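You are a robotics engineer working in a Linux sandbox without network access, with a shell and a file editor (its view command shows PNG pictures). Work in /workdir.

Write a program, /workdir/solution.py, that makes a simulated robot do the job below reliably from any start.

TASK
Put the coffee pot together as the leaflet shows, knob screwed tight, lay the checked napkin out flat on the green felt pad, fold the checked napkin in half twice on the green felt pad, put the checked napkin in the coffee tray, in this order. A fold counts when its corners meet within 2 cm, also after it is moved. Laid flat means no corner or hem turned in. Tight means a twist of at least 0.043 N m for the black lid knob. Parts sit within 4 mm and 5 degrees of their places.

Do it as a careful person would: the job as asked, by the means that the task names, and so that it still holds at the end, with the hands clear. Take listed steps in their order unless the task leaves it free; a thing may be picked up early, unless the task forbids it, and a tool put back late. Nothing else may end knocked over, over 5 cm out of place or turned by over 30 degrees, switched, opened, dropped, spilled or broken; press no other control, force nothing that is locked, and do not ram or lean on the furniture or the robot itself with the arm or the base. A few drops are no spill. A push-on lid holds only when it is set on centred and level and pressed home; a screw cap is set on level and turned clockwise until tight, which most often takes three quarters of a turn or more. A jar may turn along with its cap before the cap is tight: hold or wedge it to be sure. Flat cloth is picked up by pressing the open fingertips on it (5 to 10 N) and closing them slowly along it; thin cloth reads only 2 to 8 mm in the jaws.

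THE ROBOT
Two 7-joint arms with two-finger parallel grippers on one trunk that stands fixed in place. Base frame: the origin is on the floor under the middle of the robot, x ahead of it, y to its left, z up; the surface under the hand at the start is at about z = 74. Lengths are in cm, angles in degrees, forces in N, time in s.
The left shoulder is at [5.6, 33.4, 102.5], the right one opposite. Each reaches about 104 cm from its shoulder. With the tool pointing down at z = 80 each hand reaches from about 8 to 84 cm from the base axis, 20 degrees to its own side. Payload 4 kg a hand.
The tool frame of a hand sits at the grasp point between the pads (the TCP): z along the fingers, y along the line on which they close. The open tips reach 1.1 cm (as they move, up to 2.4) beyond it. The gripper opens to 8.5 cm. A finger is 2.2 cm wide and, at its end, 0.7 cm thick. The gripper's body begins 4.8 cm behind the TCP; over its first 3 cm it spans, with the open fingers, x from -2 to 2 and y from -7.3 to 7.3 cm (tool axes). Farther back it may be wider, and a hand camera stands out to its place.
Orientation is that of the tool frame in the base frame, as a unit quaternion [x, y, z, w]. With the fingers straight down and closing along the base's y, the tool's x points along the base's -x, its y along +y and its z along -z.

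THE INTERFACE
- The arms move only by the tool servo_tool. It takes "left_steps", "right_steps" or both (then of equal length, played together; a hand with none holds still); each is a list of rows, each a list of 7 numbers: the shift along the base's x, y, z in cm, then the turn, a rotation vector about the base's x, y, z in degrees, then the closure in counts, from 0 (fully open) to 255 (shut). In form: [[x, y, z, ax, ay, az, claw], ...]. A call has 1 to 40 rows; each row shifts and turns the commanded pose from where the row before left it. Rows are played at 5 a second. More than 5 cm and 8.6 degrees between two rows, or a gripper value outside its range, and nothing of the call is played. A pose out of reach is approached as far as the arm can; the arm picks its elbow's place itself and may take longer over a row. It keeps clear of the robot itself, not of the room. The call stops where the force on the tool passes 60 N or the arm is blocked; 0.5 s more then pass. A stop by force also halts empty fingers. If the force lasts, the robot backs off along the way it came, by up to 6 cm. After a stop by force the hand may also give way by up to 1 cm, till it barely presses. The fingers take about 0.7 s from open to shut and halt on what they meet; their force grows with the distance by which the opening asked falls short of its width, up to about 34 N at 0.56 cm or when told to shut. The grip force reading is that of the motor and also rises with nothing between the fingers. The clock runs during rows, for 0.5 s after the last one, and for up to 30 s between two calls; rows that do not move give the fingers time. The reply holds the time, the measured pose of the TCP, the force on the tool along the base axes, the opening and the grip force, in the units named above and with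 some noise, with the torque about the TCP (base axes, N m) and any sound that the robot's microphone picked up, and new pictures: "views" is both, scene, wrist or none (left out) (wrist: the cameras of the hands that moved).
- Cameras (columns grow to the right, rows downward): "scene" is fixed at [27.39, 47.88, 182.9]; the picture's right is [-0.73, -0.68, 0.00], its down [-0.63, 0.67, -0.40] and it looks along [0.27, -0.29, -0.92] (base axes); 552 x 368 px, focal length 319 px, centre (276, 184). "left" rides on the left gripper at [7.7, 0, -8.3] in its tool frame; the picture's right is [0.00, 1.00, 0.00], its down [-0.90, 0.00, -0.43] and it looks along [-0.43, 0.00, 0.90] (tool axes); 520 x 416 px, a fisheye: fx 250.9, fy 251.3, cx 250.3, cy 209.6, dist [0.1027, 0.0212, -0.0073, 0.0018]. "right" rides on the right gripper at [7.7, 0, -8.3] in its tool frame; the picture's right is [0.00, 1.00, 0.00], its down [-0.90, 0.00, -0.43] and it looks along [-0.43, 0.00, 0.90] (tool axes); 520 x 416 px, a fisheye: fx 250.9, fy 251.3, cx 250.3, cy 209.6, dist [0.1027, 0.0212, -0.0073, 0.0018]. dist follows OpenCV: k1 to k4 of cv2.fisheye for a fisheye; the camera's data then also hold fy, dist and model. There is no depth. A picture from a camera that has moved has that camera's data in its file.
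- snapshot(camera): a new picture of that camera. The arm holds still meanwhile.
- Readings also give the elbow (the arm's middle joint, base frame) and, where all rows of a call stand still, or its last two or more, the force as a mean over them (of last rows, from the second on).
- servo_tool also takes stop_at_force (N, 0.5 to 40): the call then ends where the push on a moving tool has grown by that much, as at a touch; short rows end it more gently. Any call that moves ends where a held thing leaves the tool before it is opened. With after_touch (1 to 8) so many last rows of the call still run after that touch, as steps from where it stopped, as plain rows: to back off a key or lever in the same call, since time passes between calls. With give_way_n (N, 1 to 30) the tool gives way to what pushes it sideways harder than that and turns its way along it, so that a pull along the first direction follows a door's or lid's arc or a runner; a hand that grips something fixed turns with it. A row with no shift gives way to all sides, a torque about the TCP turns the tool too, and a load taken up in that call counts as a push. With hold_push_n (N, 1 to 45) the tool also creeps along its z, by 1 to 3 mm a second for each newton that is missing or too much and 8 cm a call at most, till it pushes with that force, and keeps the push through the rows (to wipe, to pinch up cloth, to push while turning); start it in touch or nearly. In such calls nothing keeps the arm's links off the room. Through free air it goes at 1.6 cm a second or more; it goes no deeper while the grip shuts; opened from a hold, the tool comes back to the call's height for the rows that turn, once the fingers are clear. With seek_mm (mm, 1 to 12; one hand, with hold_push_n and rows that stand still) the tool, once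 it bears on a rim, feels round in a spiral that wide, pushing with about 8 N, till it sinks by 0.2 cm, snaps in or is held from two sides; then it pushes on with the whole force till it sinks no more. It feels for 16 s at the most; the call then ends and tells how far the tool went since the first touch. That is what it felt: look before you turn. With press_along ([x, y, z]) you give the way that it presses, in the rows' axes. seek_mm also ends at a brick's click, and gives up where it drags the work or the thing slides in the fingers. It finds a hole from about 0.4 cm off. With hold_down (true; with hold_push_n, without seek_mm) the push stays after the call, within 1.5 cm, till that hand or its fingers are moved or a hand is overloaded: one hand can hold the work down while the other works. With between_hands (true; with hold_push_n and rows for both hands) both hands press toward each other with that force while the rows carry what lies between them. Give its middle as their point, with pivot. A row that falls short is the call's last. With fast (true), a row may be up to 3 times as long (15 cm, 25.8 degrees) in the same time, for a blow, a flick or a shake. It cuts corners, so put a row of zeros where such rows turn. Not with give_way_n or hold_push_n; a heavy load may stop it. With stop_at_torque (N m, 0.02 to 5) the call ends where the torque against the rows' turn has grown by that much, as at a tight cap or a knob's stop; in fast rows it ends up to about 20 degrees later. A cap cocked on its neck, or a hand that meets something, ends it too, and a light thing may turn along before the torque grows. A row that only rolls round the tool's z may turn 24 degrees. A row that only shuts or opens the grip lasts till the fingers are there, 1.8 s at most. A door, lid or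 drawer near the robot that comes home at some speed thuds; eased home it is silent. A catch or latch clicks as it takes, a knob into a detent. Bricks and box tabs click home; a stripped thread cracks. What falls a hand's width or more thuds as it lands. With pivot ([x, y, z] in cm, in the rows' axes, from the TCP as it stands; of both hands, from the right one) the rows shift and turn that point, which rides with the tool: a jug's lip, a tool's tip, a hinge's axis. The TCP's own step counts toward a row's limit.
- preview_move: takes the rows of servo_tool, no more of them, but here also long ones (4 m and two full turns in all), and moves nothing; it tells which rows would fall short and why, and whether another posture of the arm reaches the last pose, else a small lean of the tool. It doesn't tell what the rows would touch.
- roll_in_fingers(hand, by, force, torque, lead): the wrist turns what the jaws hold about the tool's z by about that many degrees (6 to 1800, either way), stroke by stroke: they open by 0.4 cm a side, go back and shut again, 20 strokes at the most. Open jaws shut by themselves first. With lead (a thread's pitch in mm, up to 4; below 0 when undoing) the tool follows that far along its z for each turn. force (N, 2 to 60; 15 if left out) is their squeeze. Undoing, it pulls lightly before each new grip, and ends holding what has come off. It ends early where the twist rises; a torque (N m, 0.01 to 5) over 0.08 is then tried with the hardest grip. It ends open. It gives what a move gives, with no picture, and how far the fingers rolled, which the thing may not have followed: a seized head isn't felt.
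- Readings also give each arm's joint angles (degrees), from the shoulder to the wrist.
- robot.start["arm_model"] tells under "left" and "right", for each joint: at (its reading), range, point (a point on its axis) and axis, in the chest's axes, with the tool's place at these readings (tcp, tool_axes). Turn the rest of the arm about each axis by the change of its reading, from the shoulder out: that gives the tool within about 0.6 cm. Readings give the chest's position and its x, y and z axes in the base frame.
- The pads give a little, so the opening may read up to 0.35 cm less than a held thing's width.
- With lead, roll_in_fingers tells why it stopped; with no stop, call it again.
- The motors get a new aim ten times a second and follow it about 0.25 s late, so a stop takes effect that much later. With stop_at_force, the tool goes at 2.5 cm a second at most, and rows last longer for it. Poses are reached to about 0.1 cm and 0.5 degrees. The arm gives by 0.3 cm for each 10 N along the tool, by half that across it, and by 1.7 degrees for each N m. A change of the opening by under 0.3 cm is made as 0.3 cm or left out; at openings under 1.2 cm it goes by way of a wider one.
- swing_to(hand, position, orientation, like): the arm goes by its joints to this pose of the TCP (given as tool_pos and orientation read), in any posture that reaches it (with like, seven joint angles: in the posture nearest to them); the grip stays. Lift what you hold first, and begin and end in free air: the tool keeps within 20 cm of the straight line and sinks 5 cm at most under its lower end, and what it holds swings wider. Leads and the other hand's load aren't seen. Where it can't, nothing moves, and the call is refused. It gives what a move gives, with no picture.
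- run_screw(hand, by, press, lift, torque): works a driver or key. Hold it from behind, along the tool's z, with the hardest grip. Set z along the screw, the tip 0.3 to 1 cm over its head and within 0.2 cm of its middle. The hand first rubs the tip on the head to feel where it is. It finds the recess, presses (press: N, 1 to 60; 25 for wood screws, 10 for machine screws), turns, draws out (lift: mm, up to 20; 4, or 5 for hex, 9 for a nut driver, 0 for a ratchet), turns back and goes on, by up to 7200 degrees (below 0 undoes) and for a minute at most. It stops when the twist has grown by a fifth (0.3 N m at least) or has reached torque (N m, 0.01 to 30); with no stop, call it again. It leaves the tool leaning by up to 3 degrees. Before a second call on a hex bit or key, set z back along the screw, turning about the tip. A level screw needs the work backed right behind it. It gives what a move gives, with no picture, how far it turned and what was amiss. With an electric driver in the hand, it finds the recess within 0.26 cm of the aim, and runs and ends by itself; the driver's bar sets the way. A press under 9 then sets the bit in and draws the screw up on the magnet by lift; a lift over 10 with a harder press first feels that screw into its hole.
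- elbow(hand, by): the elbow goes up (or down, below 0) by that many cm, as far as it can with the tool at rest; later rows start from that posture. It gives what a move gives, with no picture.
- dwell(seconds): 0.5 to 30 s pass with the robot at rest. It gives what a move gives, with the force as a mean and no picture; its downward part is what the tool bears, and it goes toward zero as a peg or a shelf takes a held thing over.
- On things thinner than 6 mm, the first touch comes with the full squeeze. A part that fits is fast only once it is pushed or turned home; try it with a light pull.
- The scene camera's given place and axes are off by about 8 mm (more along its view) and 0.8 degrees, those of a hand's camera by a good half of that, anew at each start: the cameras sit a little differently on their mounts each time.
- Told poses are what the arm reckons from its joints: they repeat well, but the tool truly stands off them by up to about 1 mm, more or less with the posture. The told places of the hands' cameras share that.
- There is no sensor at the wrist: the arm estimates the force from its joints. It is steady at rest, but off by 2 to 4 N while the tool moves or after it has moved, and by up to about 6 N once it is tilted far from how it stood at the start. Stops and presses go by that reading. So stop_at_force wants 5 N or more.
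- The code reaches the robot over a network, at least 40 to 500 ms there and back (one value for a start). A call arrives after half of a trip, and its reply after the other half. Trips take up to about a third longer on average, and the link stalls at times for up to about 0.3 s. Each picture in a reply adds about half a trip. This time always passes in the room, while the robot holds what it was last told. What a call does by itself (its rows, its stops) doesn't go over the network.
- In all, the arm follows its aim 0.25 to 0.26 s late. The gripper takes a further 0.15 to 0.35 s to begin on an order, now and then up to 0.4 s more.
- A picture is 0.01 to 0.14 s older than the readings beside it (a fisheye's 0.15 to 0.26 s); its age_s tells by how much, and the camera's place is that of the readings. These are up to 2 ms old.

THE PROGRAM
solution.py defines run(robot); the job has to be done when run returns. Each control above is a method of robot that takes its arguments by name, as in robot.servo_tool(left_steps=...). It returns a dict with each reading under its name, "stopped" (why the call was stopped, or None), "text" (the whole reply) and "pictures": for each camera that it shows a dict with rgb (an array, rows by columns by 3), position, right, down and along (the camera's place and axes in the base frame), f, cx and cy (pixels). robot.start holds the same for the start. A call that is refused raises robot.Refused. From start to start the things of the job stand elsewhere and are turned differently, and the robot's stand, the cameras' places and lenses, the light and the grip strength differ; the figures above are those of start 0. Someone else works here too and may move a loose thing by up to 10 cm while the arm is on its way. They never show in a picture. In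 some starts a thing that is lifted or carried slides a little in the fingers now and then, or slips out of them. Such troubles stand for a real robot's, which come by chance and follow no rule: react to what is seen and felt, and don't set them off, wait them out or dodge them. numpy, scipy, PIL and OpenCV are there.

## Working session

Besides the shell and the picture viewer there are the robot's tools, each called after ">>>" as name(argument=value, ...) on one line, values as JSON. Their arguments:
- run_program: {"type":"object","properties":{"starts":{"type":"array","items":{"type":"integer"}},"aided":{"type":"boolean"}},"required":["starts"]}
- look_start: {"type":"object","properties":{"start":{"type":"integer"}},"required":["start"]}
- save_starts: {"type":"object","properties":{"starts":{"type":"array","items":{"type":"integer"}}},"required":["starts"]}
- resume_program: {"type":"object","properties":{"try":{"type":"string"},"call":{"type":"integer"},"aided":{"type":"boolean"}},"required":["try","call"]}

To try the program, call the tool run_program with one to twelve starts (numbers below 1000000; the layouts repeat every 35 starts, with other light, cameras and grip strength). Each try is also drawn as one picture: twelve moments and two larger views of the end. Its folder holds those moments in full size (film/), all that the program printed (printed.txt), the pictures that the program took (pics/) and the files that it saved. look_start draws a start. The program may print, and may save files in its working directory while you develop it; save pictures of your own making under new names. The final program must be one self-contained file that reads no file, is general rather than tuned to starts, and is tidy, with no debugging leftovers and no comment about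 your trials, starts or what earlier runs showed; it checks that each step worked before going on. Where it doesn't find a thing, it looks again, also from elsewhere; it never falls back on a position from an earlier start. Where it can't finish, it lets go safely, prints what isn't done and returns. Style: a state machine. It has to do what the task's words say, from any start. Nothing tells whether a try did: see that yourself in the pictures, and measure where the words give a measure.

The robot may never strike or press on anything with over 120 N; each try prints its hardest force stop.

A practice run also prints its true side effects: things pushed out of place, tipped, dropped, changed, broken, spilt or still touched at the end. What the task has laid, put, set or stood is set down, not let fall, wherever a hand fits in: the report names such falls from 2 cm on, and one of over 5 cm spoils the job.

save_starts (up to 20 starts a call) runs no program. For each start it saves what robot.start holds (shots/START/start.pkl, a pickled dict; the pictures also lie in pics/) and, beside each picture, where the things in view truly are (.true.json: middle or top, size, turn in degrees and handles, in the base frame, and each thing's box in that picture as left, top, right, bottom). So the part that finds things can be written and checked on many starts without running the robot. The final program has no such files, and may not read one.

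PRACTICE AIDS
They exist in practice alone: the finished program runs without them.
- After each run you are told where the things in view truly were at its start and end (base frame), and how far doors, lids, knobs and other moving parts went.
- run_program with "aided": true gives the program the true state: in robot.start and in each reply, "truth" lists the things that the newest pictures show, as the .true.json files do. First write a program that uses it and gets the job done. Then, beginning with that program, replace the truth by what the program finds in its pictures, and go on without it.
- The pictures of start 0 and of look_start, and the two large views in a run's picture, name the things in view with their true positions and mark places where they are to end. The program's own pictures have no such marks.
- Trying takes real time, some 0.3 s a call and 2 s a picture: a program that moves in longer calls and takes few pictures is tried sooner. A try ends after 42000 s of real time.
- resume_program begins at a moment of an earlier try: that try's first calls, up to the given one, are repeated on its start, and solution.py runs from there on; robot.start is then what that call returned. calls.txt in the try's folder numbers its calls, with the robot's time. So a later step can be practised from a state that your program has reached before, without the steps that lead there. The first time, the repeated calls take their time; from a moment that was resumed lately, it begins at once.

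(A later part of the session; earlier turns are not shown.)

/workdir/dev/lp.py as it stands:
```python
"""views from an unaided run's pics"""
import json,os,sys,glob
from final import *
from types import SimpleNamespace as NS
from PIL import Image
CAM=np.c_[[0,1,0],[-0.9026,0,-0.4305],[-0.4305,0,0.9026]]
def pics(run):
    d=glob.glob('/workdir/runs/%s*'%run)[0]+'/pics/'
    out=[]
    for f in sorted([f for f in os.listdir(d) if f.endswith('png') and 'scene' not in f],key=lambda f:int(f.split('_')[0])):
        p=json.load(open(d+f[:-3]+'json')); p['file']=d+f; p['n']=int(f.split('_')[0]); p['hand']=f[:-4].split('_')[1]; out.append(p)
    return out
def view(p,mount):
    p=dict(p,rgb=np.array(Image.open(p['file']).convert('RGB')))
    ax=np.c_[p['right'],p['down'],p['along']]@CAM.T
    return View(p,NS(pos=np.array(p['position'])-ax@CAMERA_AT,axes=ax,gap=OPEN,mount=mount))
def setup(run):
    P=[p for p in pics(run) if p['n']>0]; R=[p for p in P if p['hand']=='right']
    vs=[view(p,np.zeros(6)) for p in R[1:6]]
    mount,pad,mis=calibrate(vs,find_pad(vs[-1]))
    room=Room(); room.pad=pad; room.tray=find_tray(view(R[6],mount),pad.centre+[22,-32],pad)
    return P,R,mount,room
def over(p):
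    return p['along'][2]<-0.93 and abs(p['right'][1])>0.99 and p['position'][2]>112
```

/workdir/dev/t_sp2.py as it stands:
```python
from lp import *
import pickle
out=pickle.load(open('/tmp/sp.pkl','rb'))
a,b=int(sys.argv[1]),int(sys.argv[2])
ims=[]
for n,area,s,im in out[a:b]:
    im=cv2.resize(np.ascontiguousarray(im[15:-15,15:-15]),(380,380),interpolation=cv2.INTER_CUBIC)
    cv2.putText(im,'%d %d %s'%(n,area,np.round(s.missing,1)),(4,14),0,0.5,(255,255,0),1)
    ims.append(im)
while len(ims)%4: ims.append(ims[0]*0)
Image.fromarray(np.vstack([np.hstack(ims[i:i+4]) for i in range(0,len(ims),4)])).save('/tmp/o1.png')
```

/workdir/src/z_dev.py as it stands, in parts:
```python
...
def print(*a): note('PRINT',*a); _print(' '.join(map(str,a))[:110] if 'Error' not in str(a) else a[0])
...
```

View /tmp/o1.png

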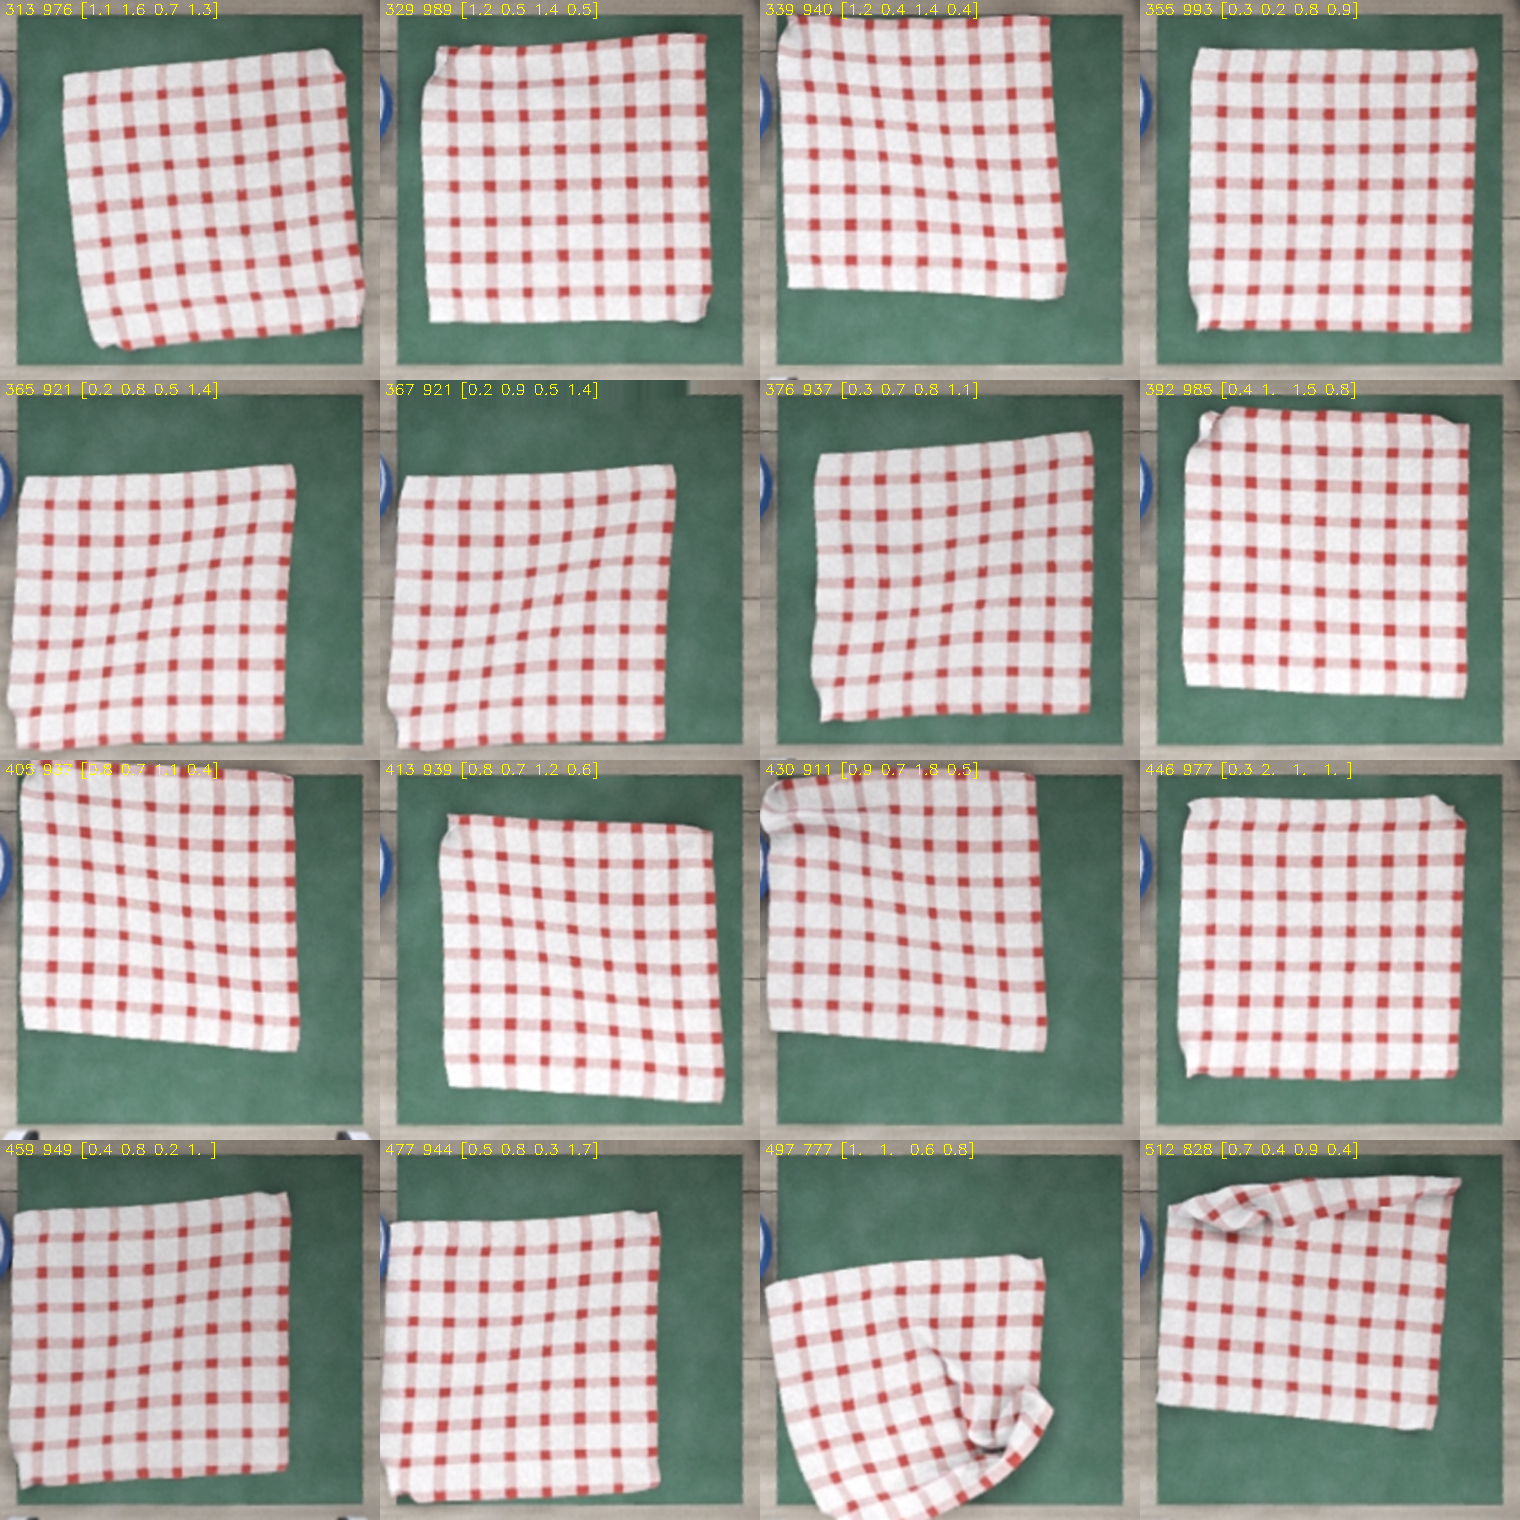

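```bash
cd /workdir/dev && cat ld.py; cat ../src/z_dev.py; cat t_sm.py; cat x_cloth.py; sed -n 76,200p /tmp/sp.txt | cut -c1-80 | awk 'NR%1==0' | tail -70
```

```text
import pickle,glob,sys
sys.path.insert(0,'/workdir/dev')
import builtins; builtins.note=lambda *a:None
from lib import *
import lib
from mont import mont
np.set_printoptions(precision=2,suppress=True,linewidth=200)
def load(run):
    out=[]
    for i,d in enumerate(pickle.load(open(run+'/log.pkl','rb'))):
        v=View.__new__(View); v.__dict__.update(d['view']); v.rgb=cv2.imdecode(v.rgb,1); v.tool=Goal(*v.tool); v.mount=d['mount']; v.mask_hand(4 if d['mount'].any() else 20)
        v.tag,v.truth,v.arm,v.i,v.call,v.run=d['tag'],d['truth'],d['arm'],i,d['call'],run.split('/')[-1]; out.append(v)
    return out
def runs(*pre): return [r for p in pre for r in sorted(glob.glob(f'/workdir/runs/{p}*' if '_' not in p else f'/workdir/runs/{p}'),key=lambda s:int(s.split('start')[-1]))]
def label(im,s,y=12): im=np.ascontiguousarray(im); cv2.putText(im,s,(3,y),0,.45,(0,0,0),3); cv2.putText(im,s,(3,y),0,.45,(255,255,0),1); return im

def loadcal(run):
    V=load(run); M=pickle.load(open('/workdir/dev/mounts.pkl','rb'))
    for v in V:
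        if not v.mount.any(): v.remount(M[run.split('start')[-1],v.arm][0]); v.mask_hand(4)
    return V
def disp(a): return np.ascontiguousarray(np.clip(a,0,255).astype(np.uint8)[::-1,::-1])


# ---- development only
import pickle as _pk, time as _tm, traceback as _tb
_LOG=[]; _F=open('log.txt','w'); _T0=_tm.time(); TRUTH={}; _CLK=[0]
def note(*a):
    s=' '.join(np.array2string(x,precision=2,suppress_small=True,max_line_width=300).replace('\n','') if isinstance(x,np.ndarray) else f'{x:.2f}' if isinstance(x,float) else str(x) for x in a)
    _F.write(f'[{_CLK[0]:.0f}|{_tm.time()-_T0:.0f}] '+s+'\n'); _F.flush()
class _Spy:
    def __init__(s,r):
        s._r=r; s.Refused=r.Refused; s.start=dict(r.start); s.n=0
        if 'left_tool_pos' not in s.start: s.start.update(r.dwell(seconds=.5)); s.n=1
        if 'arm_model' not in s.start: s.start['arm_model']=_MODEL
        s._truth(s.start)
    def _truth(s,r):
        t=r.get('truth')
        if isinstance(t,dict): t=t.get('things')
        for a in t or []: TRUTH[a['name']]=a
    def __getattr__(s,k):
        f=getattr(s._r,k)
        def g(**kw):
            r=f(**kw); s.n+=1; s._truth(r)
            if k!='snapshot' and 'clock' in r:
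                _CLK[0]=r['clock']
                hs=[h for h in('left','right') if h+'_steps' in kw or kw.get('hand')==h] or ['left','right']
                note(f'   #{s.n}',k,{a:b for a,b in kw.items() if 'steps' not in a and a not in('orientation','like','position','hand')} or '',*[f"|{h[0]} {r[h+'_tool_pos']} F{r[h+'_contact_force']} T{r[h+'_torque'][2]} g{r[h+'_finger_gap']} q{np.round(r[h+'_joint angles']).astype(int).tolist()} E{r[h+'_elbow'][1]:.0f}" for h in hs],('STOP '+r['stopped'][:90]) if r['stopped'] else '',
                  ' / '.join(l for l in r['text'].split('\n') if not l.startswith(('left','right','clock','chest','truth')))[:400])
            return r
        return g
_pic=Rig.picture
def _picture(s,arm):
    v=_pic(s,arm); import sys
    f=sys._getframe(1); tag=[]
    while f and len(tag)<4: tag.append(f.f_code.co_name); f=f.f_back
    d=dict(v.__dict__); d['tool']=tuple(v.tool); d.pop('free'); d['rgb']=cv2.imencode('.png',v.rgb)[1]
    _LOG.append(dict(view=d,arm=arm.name,mount=arm.mount.copy(),tag=getattr(s,'tag',None) or '<'.join(tag),truth=dict(TRUTH),call=s.robot.n)); note(f'   #{s.robot.n} pic',len(_LOG)-1,arm.name,_LOG[-1]['tag'])
    return v
Rig.picture=_picture
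_NAMES={'pot':'blue enamel pot','filter chamber':'filter chamber','tamper':'coffee tamper','water sieve':'water sieve','lid':'enamel lid','knob':'black lid knob'}
def err(part,centre,arm=None):
    t=TRUTH.get(_NAMES[part.name]); return None if t is None else np.r_[(centre-t['centre'])@(np.eye(3) if arm is None else arm.axes),t['tilt']]
def _wrap(cls):
    import functools
    r=cls.run
    class C(Counter):
        def __setitem__(s,k,v): note('STATE',k,v); Counter.__setitem__(s,k,v)
    def run(s): s.visits=C(); return r(s)
    cls.run=run
_wrap(Machine)
_print=print
def print(*a): note('PRINT',*a); _print(' '.join(map(str,a))[:110] if 'Error' not in str(a) else a[0])
_run=run
def run(robot):
    try: _run(_Spy(robot))
    except Exception: note(_tb.format_exc()); print(_tb.format_exc()[-600:])
    finally: _pk.dump(_LOG,open('log.pkl','wb')); note('end'); _F.flush()
_MODEL={'left': {'point': [[6.0, 33.0, -12.84], [5.62, 33.38, 0.0], [13.08, 41.57, 17.9], [20.69, 48.84, 36.13], [36.96, 36.12, 33.21], [45.36, 29.88, 31.55], [45.38, 29.89, 14.81]], 'tcp': [45.4, 29.91, 0.6]}, 'right': {'point': [[6.0, -33.0, -12.84], [6.3, -33.45, 0.0], [11.54, -30.74, 20.2], [15.99, -27.03, 40.44], [29.9, -12.36, 35.34], [37.18, -5.12, 32.73], [37.25, -5.12, 15.98]], 'tcp': [37.31, -5.14, 1.78]}}
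def keep(rig): note('KEEP',repr(dict(pad=[np.array(a).tolist() for a in rig.room.pad],tray=[np.array(a).tolist() for a in rig.room.tray],mounts=[a.mount.tolist() for a in rig.arms],posts={k:[(np.array(p[0]).tolist(),float(p[1]),float(p[2])) for p in v] for k,v in rig.room.posts.items()})))
def report(what,shape):
    c=np.array(TRUTH.get('checked napkin',{}).get('own_corners',np.zeros((4,3)))); d=np.sort(norm(c[:,None]-c)[np.triu_indices(4,1)])
    note(what,'gaps',d[:2] if what=='FOLD1' else d[-1],'hems',shape.hems,'miss',shape.missing,shape.waviness,c)
def NAP(): return np.array(TRUTH.get('checked napkin',{}).get('own_corners',np.zeros((4,3))))
def shot(rig,arm,what):
    rig.tag='trial'; rig.picture(arm); rig.tag=None; c=NAP(); note('TRIAL',what,[a.gap for a in rig.arms],c)
def both(rig,what,arms):
    if PICS:
        rig.tag='trial'
        for a in arms: rig.picture(a)
    rig.tag=None; note('TRIAL',what,[a.gap for a in rig.arms],NAP())
def watch(rig,what):
    if PICS>1 and what=='turn': rig.travel(rig.left, viewpoint(at(rig.right.pos, TABLE), 45, -90, 50 * heading(-90)))
    if PICS>1 and what=='hang': rig.travel(rig.left, rig.left.within_reach(viewpoint(at(rig.room.tray.centre, TABLE+8), 48, -70, 60 * heading(-70))))
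    both(rig,what,rig.arms if PICS>1 else [rig.right])
PICS=globals().get('PICS',1)
import sys,re,glob,numpy as np
np.set_printoptions(precision=1,suppress=True,linewidth=200,floatmode='fixed',sign=' ')
def A(m): return np.array([float(x) for x in re.findall(r'-?\d+\.?\d*',m)])
def C(l): return A(re.findall(r'\[\[.*?\]\]',l)[-1]).reshape(-1,3)
def order(c):
    d=c[:,:2]-c[:,:2].mean(0); return c[np.argsort((np.degrees(np.arctan2(d[:,1],d[:,0]))+180)%360)]
for d in sorted(sum([glob.glob('../runs/%s_start*'%r) for r in sys.argv[1:]],[]),key=lambda s:(s.split('_')[0],int(s.split('start')[1]))):
    L=[l for l in open(d+'/log.txt') if re.search(r'\] (CLOTH|STATE (smooth|square_up|lay_by|fold )|PRINT lay)',l)]
    s=''
    for k,l in enumerate(L):
        if 'PRINT' in l: s+='x'
        elif 'CLOTH' in l:
            o=float(l.split('open ')[1].split()[0]); m=A(re.findall(r'\[[^\[\]|]*\]',l)[1])
            s+=' ' if o<.93 else ' (%s)'%','.join('%.0f%s'%(10*x,'^' if z>75.2 else '') for x,z in zip(m,order(C(l))[:,2]))
        else: s+={'smooth':'S','square_up':'Q','lay_by_one':'1','lay_by_two':'2','fold':'OK'}[l.split()[2]]
        if 'smooth' in l and k+1<len(L) and 'CLOTH' in L[k+1]: s+='%.0f'%np.linalg.norm((C(L[k+1])-C(L[k-1])).mean(0))
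    print(d[8:].replace('_start','/').ljust(7),s)

PICS=0
def fake_pot(rig):
    t=TRUTH['blue enamel pot']; c=np.array(t['centre'][:2])
    rig.room.posts['pot']=[(c,5.5,86.),(c,4.6,94),(c,1.5,97)]+[(c+o*heading(t['yaw']),1.5,86.) for o in(-8.7,-6.5,6.5,8.7)]
def assemble(self):
    fake_pot(self.rig); keep(self.rig); return self.spread
Job.assemble=assemble; Job.patience=3; Spreading.patience=24
1765  905 [20.1 30.6 31.2 30.8] [ 0.9  0.3  1.3  0.5] 5.9 yaw -1
1780  991 [30.4 31.1 30.7 31.1] [ 0.6  2.2  0.5  1.3] 0.6 yaw 3
1792  960 [30.8 30.6 30.6 31.0] [ 0.4  1.0  0.4  1.7] 0.5 yaw 4
1801  966 [30.8 30.8 30.8 30.9] [ 0.5  1.1  0.4  1.6] 0.6 yaw 1
1814  961 [30.6 30.9 30.7 31.2] [ 0.5  1.3  0.4  1.6] 0.5 yaw 2
1816  962 [30.6 31.0 30.7 31.2] [ 0.5  1.3  0.5  1.7] 0.5 yaw 2
1824  947 [31.4 31.2 28.9 31.4] [ 0.6  1.3  0.5  1.7] 1.3 yaw 2
1839 1000 [31.2 31.0 31.0 31.6] [ 1.2  1.3  1.4  0.6] 0.6 yaw 0
1851 1012 [31.5 31.2 31.3 31.6] [ 1.0  0.6  1.4  0.5] 0.5 yaw 0
1863 1013 [31.5 31.3 31.3 31.6] [ 0.9  0.6  1.4  0.6] 0.4 yaw 0
1878 1010 [31.4 31.0 31.5 31.7] [ 0.7  0.5  0.8  1.6] 0.3 yaw -1
1891  947 [31.0 30.4 30.2 30.4] [ 0.8  0.7  0.2  1.3] 0.9 yaw -1
1893  947 [31.0 30.4 30.2 30.3] [ 0.7  0.7  0.2  1.2] 0.8 yaw -1
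1901  919 [29.5 30.2 29.1 29.9] [ 0.4  0.5  0.1  0.9] 0.4 yaw -0
1909  921 [29.5 30.2 29.1 30.0] [ 0.4  0.4  0.1  0.8] 0.4 yaw -0
1926  503 [15.5 31.5 15.1 30.9] [ 0.2  0.7  0.7  0.1] 0.5 yaw 1
1928  502 [15.5 31.3 15.0 30.9] [ 0.2  0.7  0.6  0.1] 0.5 yaw 1
1935  498 [30.3 15.2 31.0 15.4] [ 0.5  0.7  0.1  0.2] 0.6 yaw 4
1941  458 [27.9 14.9 28.1 15.5] [ 0.2  0.8  0.0  0.4] 0.8 yaw -1
1947  449 [28.0 15.0 27.9 15.4] [ 0.2  0.7  0.1  0.8] 0.8 yaw 0
1964  269 [15.7 16.5 15.7 15.5] [ 0.1  1.2  0.5  0.4] 0.3 yaw -1
1966  269 [15.6 16.6 15.8 15.6] [ 0.0  1.2  0.5  0.4] 0.3 yaw -1
1976  214 [10.9 11.6 16.2 17.3] [ 1.1  0.0  0.6  1.0] 1.0 yaw 7
1987  351 [11.9 30.4  5.2 29.0] [ 0.3  1.3  0.6  0.2] 2.9 yaw -12
2002  623 [22.9 34.0 15.8 30.9] [ 1.6  2.7  0.8  0.0] 1.3 yaw -7
2017  993 [30.5 31.2 31.5 31.0] [ 0.1  2.1  0.3  1.1] 0.6 yaw 3
2025  976 [29.8 30.6 31.7 30.9] [ 0.0  2.0  0.2  1.2] 0.6 yaw 1
2034 1014 [30.9 31.4 31.6 31.4] [ 0.1  1.6  0.2  0.8] 0.4 yaw 1
2044  992 [31.2 31.3 31.4 31.0] [ 0.0  1.5  0.2  0.9] 0.7 yaw 1
2052  979 [30.2 31.0 31.8 31.0] [ 0.1  1.5  0.2  1.1] 0.7 yaw 1
2067  992 [30.7 30.5 30.9 31.2] [ 1.4  0.6  0.8  0.1] 0.6 yaw 6
2075  988 [30.5 30.7 30.8 31.0] [ 1.6  0.6  0.8  0.0] 0.5 yaw 0
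2088  930 [30.2 29.9 30.6 30.6] [ 1.8  0.3  0.9  0.0] 0.6 yaw 1
2096  919 [28.7 30.7 31.0 31.0] [ 2.0  0.6  1.0  0.1] 1.1 yaw -2
2111  987 [30.5 31.9 31.1 31.0] [ 1.5  1.6  1.6  0.0] 0.4 yaw 2
2123  963 [31.1 31.0 31.1 30.7] [ 1.9  1.3  1.1  0.1] 0.7 yaw 2
2131  948 [29.4 31.3 31.3 31.3] [ 1.9  1.3  1.2  0.0] 1.2 yaw -1
2146 1004 [30.8 31.2 31.3 31.3] [ 0.7  1.7  0.6  0.8] 0.3 yaw 2
2154  991 [30.4 30.7 31.2 31.3] [ 0.9  1.7  0.4  0.8] 0.4 yaw 1
2167  987 [31.2 31.1 31.2 31.0] [ 0.6  1.4  0.6  0.8] 0.7 yaw 1
2175  976 [30.1 31.0 31.4 31.4] [ 0.5  1.6  0.5  0.9] 0.6 yaw 2
2184  990 [30.9 30.7 31.3 31.6] [ 0.5  1.4  0.4  0.7] 0.6 yaw 1
2193  976 [30.1 30.8 31.3 31.3] [ 0.4  1.5  0.5  0.8] 0.6 yaw 2
2208 1006 [31.3 31.2 31.5 31.4] [ 1.6  0.3  1.0  0.3] 0.4 yaw 2
2216  997 [30.9 31.2 31.4 31.3] [ 1.6  0.5  1.0  0.4] 0.3 yaw 1
2225  933 [30.6 30.7 30.7 30.3] [ 1.9  0.3  0.9  0.5] 0.6 yaw 2
2227  935 [30.7 30.7 30.8 30.2] [ 1.9  0.3  0.8  0.4] 0.6 yaw 1
2235  925 [28.9 31.2 31.2 31.1] [ 1.9  0.4  0.7  0.3] 1.7 yaw -2
2250 1002 [31.8 31.0 31.4 31.4] [ 0.3  2.2  0.6  0.3] 0.7 yaw -2
2259  988 [30.8 31.1 31.0 30.8] [ 0.2  0.8  0.4  0.5] 0.6 yaw -1
2267  976 [30.7 30.8 31.6 30.9] [ 0.2  1.4  0.6  0.5] 0.7 yaw 1
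2277  989 [31.4 31.3 31.6 30.8] [ 0.3  1.4  0.6  0.5] 0.7 yaw 1
2292  999 [31.3 31.2 30.8 31.3] [ 1.6  0.6  0.6  0.4] 0.4 yaw 0
2302  953 [30.7 30.7 30.9 30.5] [ 1.6  0.6  0.5  0.3] 0.7 yaw 1
2310  939 [29.1 30.6 31.1 31.0] [ 1.6  0.5  0.3  0.4] 1.2 yaw -1
2325  909 [28.1 31.4 28.0 30.9] [ 0.5  0.7  0.4  0.1] 0.3 yaw 2
2340 1007 [31.5 30.9 30.8 31.4] [ 1.7  0.2  0.7  0.5] 0.2 yaw 2
2349  970 [31.3 30.7 30.2 31.2] [ 1.7  0.3  0.5  0.5] 0.5 yaw 2
2357  959 [29.9 31.3 30.8 31.2] [ 1.8  0.7  0.5  0.4] 1.2 yaw -1
2365  955 [29.6 30.8 30.9 31.4] [ 1.7  0.3  0.5  0.5] 1.1 yaw -1
2380  979 [28.9 31.0 30.7 30.7] [ 0.6  0.7  0.4  0.4] 1.4 yaw 8
2396  986 [30.2 30.9 30.5 31.0] [ 0.6  1.1  0.4  1.3] 0.8 yaw 8
2417  229 [ 7.1 15.8 11.1 16.4] [ 0.5  0.7  0.3  0.5] 3.8 yaw -19
2427  333 [12.4 19.9 15.2 21.3] [ 1.3  0.1  0.1  1.2] 3.8 yaw -21
2444  490 [23.4 42.0 20.9 39.4] [13.9  2.3  1.1 13.8] 10.1 yaw 2
2460  896 [28.1 31.2 28.0 30.5] [ 1.6  0.1  1.0  0.7] 0.4 yaw -3
2475  981 [30.9 30.9 30.7 31.1] [ 0.2  2.5  1.3  1.7] 0.3 yaw 2
2483  963 [30.1 30.8 30.6 31.2] [ 0.3  2.3  1.3  1.6] 0.5 yaw 1
2495 1014 [31.2 31.5 30.9 31.8] [ 0.2  1.4  0.5  1.4] 0.3 yaw 1
2505 1013 [31.4 31.6 31.0 31.8] [ 0.3  1.5  0.5  1.4] 0.4 yaw 1
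```

```bash
cd /workdir/dev && python3 t_sm.py 105 106 107 | cut -c1-330; grep -n -A8 "STATE smooth" ../runs/107_start247/log.txt | head -24 | cut -c1-330
```

```text
105/175  1 2 2x 2 (2,28^,5^,7)Q (2,30^,6^,9)S4 2 (3,15^,8^,4)S5 (4,16^,3,8)Q 2 (3,15^,4^,4)S1 (3,4^,3^,7)OK 1 2 2 2 2 2 2 (1^,35^,1,17)2 (7,6^,25^,4)S1 (7,4^,4^,5)OK
105/176  1 2 2x 2x 1 2 2 2 (6^,1,17,8)S0 (6^,2,16,8)S0 (7^,1,16,7)2 (4,2^,8,14^)S0 (4,2^,8,5^)OK
105/178  1 2x 2x 2 2 (7,1,7,7)S0 (8,0,6,7)OK
105/180  1 2 (4,3,22^,3)S1 (3,2,6^,3)OK
105/182  1 2 (2,11^,8^,7)Q (5,12^,8^,7)S0 (4,2^,6,6)OK 1 1 1 2 2 2 2 (2,7^,7,8^)S0 (3,2^,6,4^)OK
105/183  1 2 2 2x 1 2 2 (2,24^,2^,13)2 (12,3,20^,7)2 (6,19^,8,15)S4 (5,7,7,12)Q (6,7,8,12)S0 (6,6,7,11)2 (6,8,23^,6)S1 (5,7,12,8)S0 (7,7,11,7)OK 1 1 2 2 (6,8^,2^,6)2 (4,8,9^,6)S0 (5,8,2^,7)OK
105/184  1 2 2x 2x 2 2x 1 2x 1 2 2 (1,6,3,6)2 (1,9^,7,4)S0 (2,4^,6,2)OK
105/187  1 1 2 2 (4,8^,9^,8)S0 (4,2^,2^,8)OK
105/188  1 2 2 2x 2 2 2 (7^,2,7,2)2 (3,6,7,4)S0 (4,6,7,5)OK
105/189  1 2 2 (10,4^,10^,4)S0 (8,3^,4^,5)OK 1 1 1 1 1 1 2 2 (17^,7^,1,5)Q (16^,7^,2,5)S1 (5^,6,3,5)OK
105/190  1 2x 2 2x 2x 2x 2 2 (3,9,7^,11)S0 (2,6,6^,6)OK
105/191  1 2 2x 2 (6,5^,21^,4^)Q (5,6,21^,4^)2 (6,17^,4^,10)Q (7,18^,5^,10)S0 (6,4^,3^,6)OK 1 1 2 2 (4,22^,2^,10)Q (6,24^,3^,20)S5 (4,20^,2^,21)Q (4,20^,2,12^)S0 (4,8^,1,8)OK
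106/192  1 2 2 (6,2,8^,10)2 (2,8^,10,7)S2 (2,2^,10,6)S0 (2,1^,9,4)OK
106/193  1 2 2x 2 (15,4,12,2)Q (13,5,10,4)S0 (10,6,3^,4)S0 (10,5,5^,5)OK 1 1 2 2 2x 2 2x 2 (3,18^,7^,5)Q (4,21^,7^,4)S1 (4,3^,5^,5)OK 1 2 2 (3^,21^,3,3)S1 (2^,6,4,3)OK
106/194  1 2 2 (2,11,10,2^)S1 (1,9,7,2^)Q (2,6,6,1^)OK 1 2 2 2 2 (5,2,12,9)S0 (5,2,7,4)OK 1 1 2 2 (9,8,8^,2)Q (10,8,8^,2)S0 (3,9,2^,2)S0 (3,9,2^,2)OK
106/210  1 2 2x 2x 2 2 (4,8,10^,8)S0 (4,8,2^,8)OK
106/211  1 2 2x 2 2x 2x 2x 2 2 (9,4,19^,5)S0 (5,4,6^,5)OK
106/212  1 2 2 (8,2,11^,3)S0 (7,2,6^,3)OK
106/213  1 2x 2 2x 2x 2 2 (8,8,21^,4)S0 (6,7,6,5)OK
106/214  1x 1 2 2 (5,10,21^,4)Q (6,9,23^,7)S1 (7,10,3^,5)S0 (6,9,3^,5)OK 1 2 2 2x 2 2 (9,14^,9,2)Q (9,17^,8,3)2 (9,1^,8^,6)Q (11,8,8^,5)S0 (7,5,1^,6)OK 1 2x 2 2x 2 (10^,9,21^,5)2 (6,2,7^,14^)S3 (6,6,4,12^)Q (5,5,5,13^)S0 (6,5,4,9)OK
106/215  1 2x 2 2 2x 2 2x 2 2 (3,9^,3,7)S0 (2,4^,3,6)OK
106/216  1 2 2 2x 2x 2x 2 2x 2 2 (4^,13^,1^,13)S1 (3^,3^,2,7)OK
106/217  1 2 2 (3,6,24^,10)S1 (3,5,2^,10)S0 (3,6,1^,10)2x (17,5,1^,5)2 (5,14^,6^,5)Q (6,14^,6^,5)2x (8,15^,5^,16)2 (8,4,24^,9)Q (12,4,23^,10)2x (14,3,23^,9)2 (2,12,6^,9)S0 (2,5,5^,8)OK
106/218  1 2 2 (1,20^,13^,1^)S4 (1,12^,5^,3^)Q (1,13^,5^,5^)S3 Q 2 (5,8,5,7)S2 (3,1,4,9)Q (5,2,3,10)OK 1 1 1 1 2 2 (8,10,10,1)S2 (4,3,9,2)Q (3,4,8,1)OK
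107/245  1 2 2 (1,22^,10,7^)S1 (2,2^,10,4^)S0 (2,1^,9,3^)OK
107/247  1 2 2 (2,22^,16^,9)S1 (2,6^,7^,8)OK 1 2 2x 2x 2x 1 2 2 (4,9^,9^,3)S0 (3,8^,4^,5)OK 1 1 2 2x 2x 2 1 2 2 (5,2,3,4)2 (4,8,8^,4)S0 (4,7,1^,3)OK
107/249  1 2 2 2x 2 2 (2,28^,5,5)Q (5,27^,4,6)2 (9,5,11^,5)S0 (7,4,3^,6)OK 1 1 2x 2x 2 2x 2 2 (12,17,9^,1)Q (9,20,6,1)Q (10,21,5,1)S0 (9,22,6,1)S2 (7,20,5,2)Q (9,21,5,1)2 (21^,9^,1,5)Q (20^,8^,0,6)S1 (7,3^,0,5)OK 2 2 (5,8^,7^,10)S0 (5,7,2^,10)S0 (5,7,2^,10)OK
107/250  1 2 2 2 2 (1,15,3,4)S3 (4,9,2,3)Q (2,9,2,6)OK 1 1 2 (5^,14^,8^,10)S1 (6^,10^,3^,9)S0 (6^,8^,5^,9)OK
107/251  1 2x 2 2 2 (7,24^,9,11)S0 (8,7^,8,8)OK 2 2 2x 2 (4,2,8,11)Q (5,2,8,10)S0 (3,2,7,5)OK
107/253  1 2 2x 2 2 (7,2,6,18)S0 (8,4,6,10)S6 Q 2 (3,2^,22^,6)S1 (3,2^,8^,6)OK
107/256  1 2 2x 2x 2 2x 2x 2 2 (6,10,16^,6)S1 (4,6,3^,6)Q (6,5,4^,7)OK
107/258  1 2 2x 2x 2 (2,8^,7^,2)S4 (5,6^,12^,1)Q (5,7^,13^,1)S3 (5,7^,7^,2)OK 1 2 2 2 2 (13^,14^,3^,9)S0 (2^,13^,2^,9)S0 (2^,11^,2^,9)2 (7,1,1,7)2 (2,9^,11^,6)S1 (2,5^,3^,6)OK 1 1 1 2 2 2 (10,9^,4^,10^)Q (10,9^,8^,8^)S6 2 2 (4,12^,3^,12^)S4 (3,8^,10^,12^)Q (4,6^,8^,10^)2 (7,2^,16^,5)S0 (6,1^,2^,5)OK
107/260  1 2 2 (8,7^,7^,4)S0 (6,5^,3^,5)Q (6,5^,4^,4)OK 1 1 2 2 (8,7,2^,8^)2 (4,11^,7,5)S0 (4,7^,6,5)OK
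107/262  1 2 (3,2^,4,2)2 (6,18^,10,5)S0 (3,6^,9,4)OK 1 2 2x 1 2 2 (4^,24^,6,9^)S1 (4^,5^,5,7^)OK
107/263  1x 1 2 2 (4,11^,13^,1)S1 (4,5^,2^,2)OK
107/264  1 2 2x 2 (3,5,10^,4)S0 (2,4,8^,4)OK
106:[221|631] STATE smooth 1
107-[225|634]    #72 servo_tool  |r [53.2, 0.11, 82.94] F[0.4, -0.4, 1.6] T-0.05 g0.0 q[24, 45, -9, 83, -6, 46, -26] E-21  
108-[229|637]    #73 servo_tool  |l [73.12, 20.09, 83.13] F[0.5, -1.6, 0.8] T0.06 g0.0 q[18, 56, -5, 63, 33, 55, 7] E23  
109-[234|648]    #74 servo_tool  |l [79.35, 26.08, 79.82] F[-0.1, -2.1, 0.4] T-0.08 g0.0 q[11, 64, -6, 50, 31, 57, 17] E26 |r [53.24, 0.11, 79.7] F[-0.3, -0.8, -0.4] T-0.14 g0.0 q[24, 48, -9, 85, -6, 42, -26] E-21  
110-[236|651]    #75 servo_tool  |r [72.73, 0.01, 83.04] F[-1.3, -2.0, 0.2] T-0.03 g0.0 q[22, 60, -5, 50, -3, 54, -22] E-20  
111-[241|655]    #76 servo_tool  |l [52.09, 21.3, 83.1] F[1.9, -0.1, 0.6] T0.02 g0.0 q[14, 37, 0, 98, 0, 45, -59] E27  
112-[246|664]    #77 servo_tool  |l [46.1, 27.31, 79.82] F[1.2, -0.3, 0.6] T-0.03 g0.0 q[8, 34, 0, 114, 0, 32, -53] E30 |r [72.69, 0.07, 79.89] F[0.3, -1.9, -0.8] T0.04 g0.0 q[22, 62, -4, 52, -3, 50, -22] E-20  
113-[249|667]    #78 servo_tool  |r [73.44, -0.4, 83.35] F[0.6, -1.7, -0.7] T0.03 g0.0 q[30, 58, -1, 58, 18, 45, 5] E-16  
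114-[252|669]    #79 servo_tool  |l [53.25, 20.58, 82.97] F[0.5, -0.2, 0.5] T0.11 g0.0 q[-7, 40, -23, 98, 4, 42, -13] E37  
--
513:[991|2540] STATE smooth 1
514-[996|2543]    #321 servo_tool  |r [53.22, -1.7, 83.09] F[1.5, -2.0, 0.4] T-0.09 g0.0 q[24, 43, -6, 86, -9, 45, -22] E-22  
515-[999|2546]    #322 servo_tool  |l [72.97, 19.1, 83.19] F[-0.4, -2.4, -0.5] T0.12 g0.0 q[15, 58, -4, 52, 16, 65, 21] E24  
516-[1004|2551]    #323 servo_tool  |l [79.02, 25.25, 79.92] F[1.6, -1.8, 1.1] T0.03 g0.0 q[9, 68, -5, 36, 16, 69, 29] E28 |r [53.15, -1.69, 79.68] F[1.9, -0.7, 0.4] T-0.13 g0.0 q[24, 47, -6, 87, -9, 41, -22] E-21  
517-[1007|2554]    #324 servo_tool  |r [73.18, -2.06, 83.25] F[1.2, -1.5, 0.0] T-0.02 g0.0 q[25, 64, -5, 39, 11, 67, 14] E-17  
518-[1011|2556]    #325 servo_tool  |l [53.08, 19.26, 82.92] F[0.9, -1.0, -0.6] T-0.01 g0.0 q[3, 38, -9, 98, -9, 43, -3] E32  
519-[1015|2563]    #326 servo_tool  |l [53.16, 19.31, 79.71] F[1.2, 0.0, 0.3] T-0.08 g0.0 q[3, 42, -9, 99, -9, 38, -2] E32 |r [79.14, -8.02, 80.01] F[0.9, -1.2, 0.6] T0.06 g0.0 q[19, 73, -6, 26, 10, 70, 21] E-20  
520-[1015|2563] STATE assess 10
521-[1019|2565]    #327 servo_tool  |l [48.01, 46.22, 107.91] F[1.5, -1.2, 1.0] T-0.04 g8.53 q[-22, 9, -1, 92, -5, 66, 22] E36  
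--
849:[1664|3974] STATE smooth 1
850-[1668|3976]    #528 servo_tool  |r [52.87, -1.5, 83.0] F[0.9, 0.6, -0.4] T-0.03 g0.0 q[22, 44, -10, 86, -6, 45, -25] E-23  
851-[1671|3979]    #529 servo_tool  |l [72.9, 18.91, 83.21] F[0.7, -1.6, 0.8] T0.0 g0.0 q[15, 58, -4, 52, 16, 64, 22] E24  
852-[1676|3984]    #530 servo_tool  |l [78.87, 24.86, 79.79] F[2.2, -2.5, 0.1] T-0.17 g0.0 q[9, 69, -4, 36, 15, 69, 30] E27 |r [52.82, -1.53, 79.6] F[1.0, 1.0, 0.1] T-0.26 g0.0 q[22, 47, -9, 87, -6, 40, -24] E-22  
```

```bash
cd /workdir/dev && cat > t_hz.py <<'EOF'
import sys,re,glob,numpy as np
for d in sorted(sum([glob.glob('../runs/%s_start*'%r) for r in sys.argv[1:]],[]),key=lambda s:(s.split('_')[0],int(s.split('start')[1]))):
    out=[]
    for l in open(d+'/log.txt'):
        if "{'hold_push_n': 7}" in l and '|l' in l and '|r' in l and st in('square_up','slide_to_edge','draw_back'):
            m=re.findall(r'\|[lr] \[(.*?)\] F\[(.*?)\]',l)
            out.append('/'.join('%+.2f(%.0f)'%(float(p.split(',')[2])-2.366-74.4,float(f.split(',')[2])) for p,f in m))
        if 'STATE' in l: st=l.split()[2]
    print(d[8:].replace('_start','/'),' '.join(out[:6]))
EOF
python3 t_hz.py 105 106 107
```

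```text
105/175 +0.19(7)/+0.17(7) +0.18(6)/+0.19(8) +0.18(7)/+0.16(8) +0.17(7)/+0.19(7) +0.17(6)/+0.18(8)
105/176 +0.12(8)/+0.13(6)
105/178 +0.12(6)/+0.12(7)
105/180 +0.11(6)/+0.09(7)
105/182 +0.13(5)/+0.15(6) +0.14(6)/+0.14(6) +0.12(9)/+0.16(8)
105/183 +0.11(6)/+0.12(8) +0.10(7)/+0.13(6) +0.13(5)/+0.13(8)
105/184 +0.13(7)/+0.12(8)
105/187 +0.11(6)/+0.07(5)
105/188 +0.10(7)/+0.15(6) +0.13(7)/+0.16(6)
105/189 +0.13(5)/+0.16(6) +0.16(5)/+0.18(8) +0.13(6)/+0.16(7) +0.13(5)/+0.15(6)
105/190 +0.14(8)/+0.13(6)
105/191 +0.13(8)/+0.09(8) +0.13(6)/+0.10(8) +0.13(6)/+0.12(6) +0.14(6)/+0.11(6) +0.13(7)/+0.11(7) +0.12(6)/+0.11(8)
106/192 +0.13(8)/+0.09(7)
106/193 +0.12(5)/+0.11(8) +0.12(9)/+0.13(8) +0.11(4)/+0.11(8) +0.12(7)/+0.12(6) +0.13(5)/+0.13(7)
106/194 +0.14(8)/+0.09(6) +0.12(8)/+0.12(8) +0.15(6)/+0.11(7) +0.16(6)/+0.11(8) +0.13(6)/+0.11(6) +0.13(7)/+0.12(6)
106/210 +0.12(6)/+0.20(6)
106/211 +0.10(6)/+0.16(6)
106/212 +0.13(8)/+0.11(7)
106/213 +0.14(8)/+0.13(6)
106/214 +0.14(7)/+0.12(7) +0.14(7)/+0.10(8) +0.14(7)/+0.11(6) +0.14(8)/+0.11(5) +0.16(6)/+0.10(8) +0.13(7)/+0.10(8)
106/215 +0.13(6)/+0.11(6)
106/216 +0.13(4)/+0.13(6)
106/217 +0.14(7)/+0.08(6) +0.16(7)/+0.09(8) +0.16(6)/+0.09(7)
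106/218 +0.13(7)/+0.28(7) +0.13(6)/+0.28(7) +0.12(4)/+0.28(7) +0.13(8)/+0.23(10) +0.14(7)/+0.29(7) +0.13(6)/+0.24(9)
107/245 +0.12(7)/+0.15(9)
107/247 +0.03(7)/+0.08(9) +0.03(7)/+0.08(7) +0.04(7)/+0.08(7) +0.04(6)/+0.09(6) +0.05(6)/+0.08(6)
107/249 +0.16(5)/+0.12(8) +0.16(6)/+0.11(6) +0.15(9)/+0.12(5) +0.15(6)/+0.12(6) +0.14(7)/+0.11(6) +0.15(8)/+0.09(7)
107/250 -0.02(7)/+0.08(5) +0.04(5)/+0.09(5) +0.04(8)/+0.08(9) +0.01(6)/+0.06(6)
107/251 +0.12(7)/+0.07(8) +0.12(4)/+0.06(7) +0.13(8)/+0.07(9) +0.13(7)/+0.07(7) +0.13(7)/+0.07(6)
107/253 +0.12(6)/+0.12(9) +0.11(6)/+0.12(7) +0.12(7)/+0.12(7)
107/256 +0.10(7)/+0.12(6) +0.10(8)/+0.12(6)
107/258 +0.13(7)/+0.10(7) +0.14(8)/+0.11(6) +0.15(5)/+0.11(7) +0.14(7)/+0.09(6) +0.14(8)/+0.09(6) +0.13(6)/+0.11(6)
107/260 +0.13(6)/+0.11(8) +0.12(6)/+0.13(7) +0.11(9)/+0.12(7) +0.12(7)/+0.11(8)
107/262 +0.08(6)/+0.15(8) +0.11(8)/+0.13(8)
107/263 +0.12(4)/+0.14(8)
107/264 +0.12(6)/+0.14(5) +0.12(4)/+0.15(6)
```

```bash
cd /workdir/dev && python3 t_sp2.py 172 188; grep -n "" ../runs/109_start317/calls.txt | sed -n '1,3p;300,325p' | cut -c1-120
```

```text
1:1 7.6 s swing_to
2:2 15.3 s swing_to
3:3 18.8 s servo_tool
300:300 778.8 s servo_tool
301:301 782.8 s servo_tool
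302:302 788.0 s servo_tool
303:303 791.6 s servo_tool
304:304 795.9 s servo_tool
305:305 799.1 s servo_tool
306:306 799.5 s snapshot
307:307 803.0 s servo_tool
308:308 806.9 s servo_tool
309:309 811.3 s servo_tool
310:310 814.0 s servo_tool
311:311 818.8 s servo_tool
312:312 823.2 s servo_tool
313:313 826.5 s servo_tool
314:314 829.8 s servo_tool
315:315 830.2 s snapshot
316:316 832.6 s servo_tool
317:317 832.9 s snapshot
318:318 836.2 s servo_tool
319:319 839.5 s servo_tool
320:320 841.0 s servo_tool
321:321 844.2 s servo_tool
322:322 845.5 s servo_tool
323:323 849.1 s servo_tool
324:324 852.2 s servo_tool
325:325 852.6 s snapshot
```

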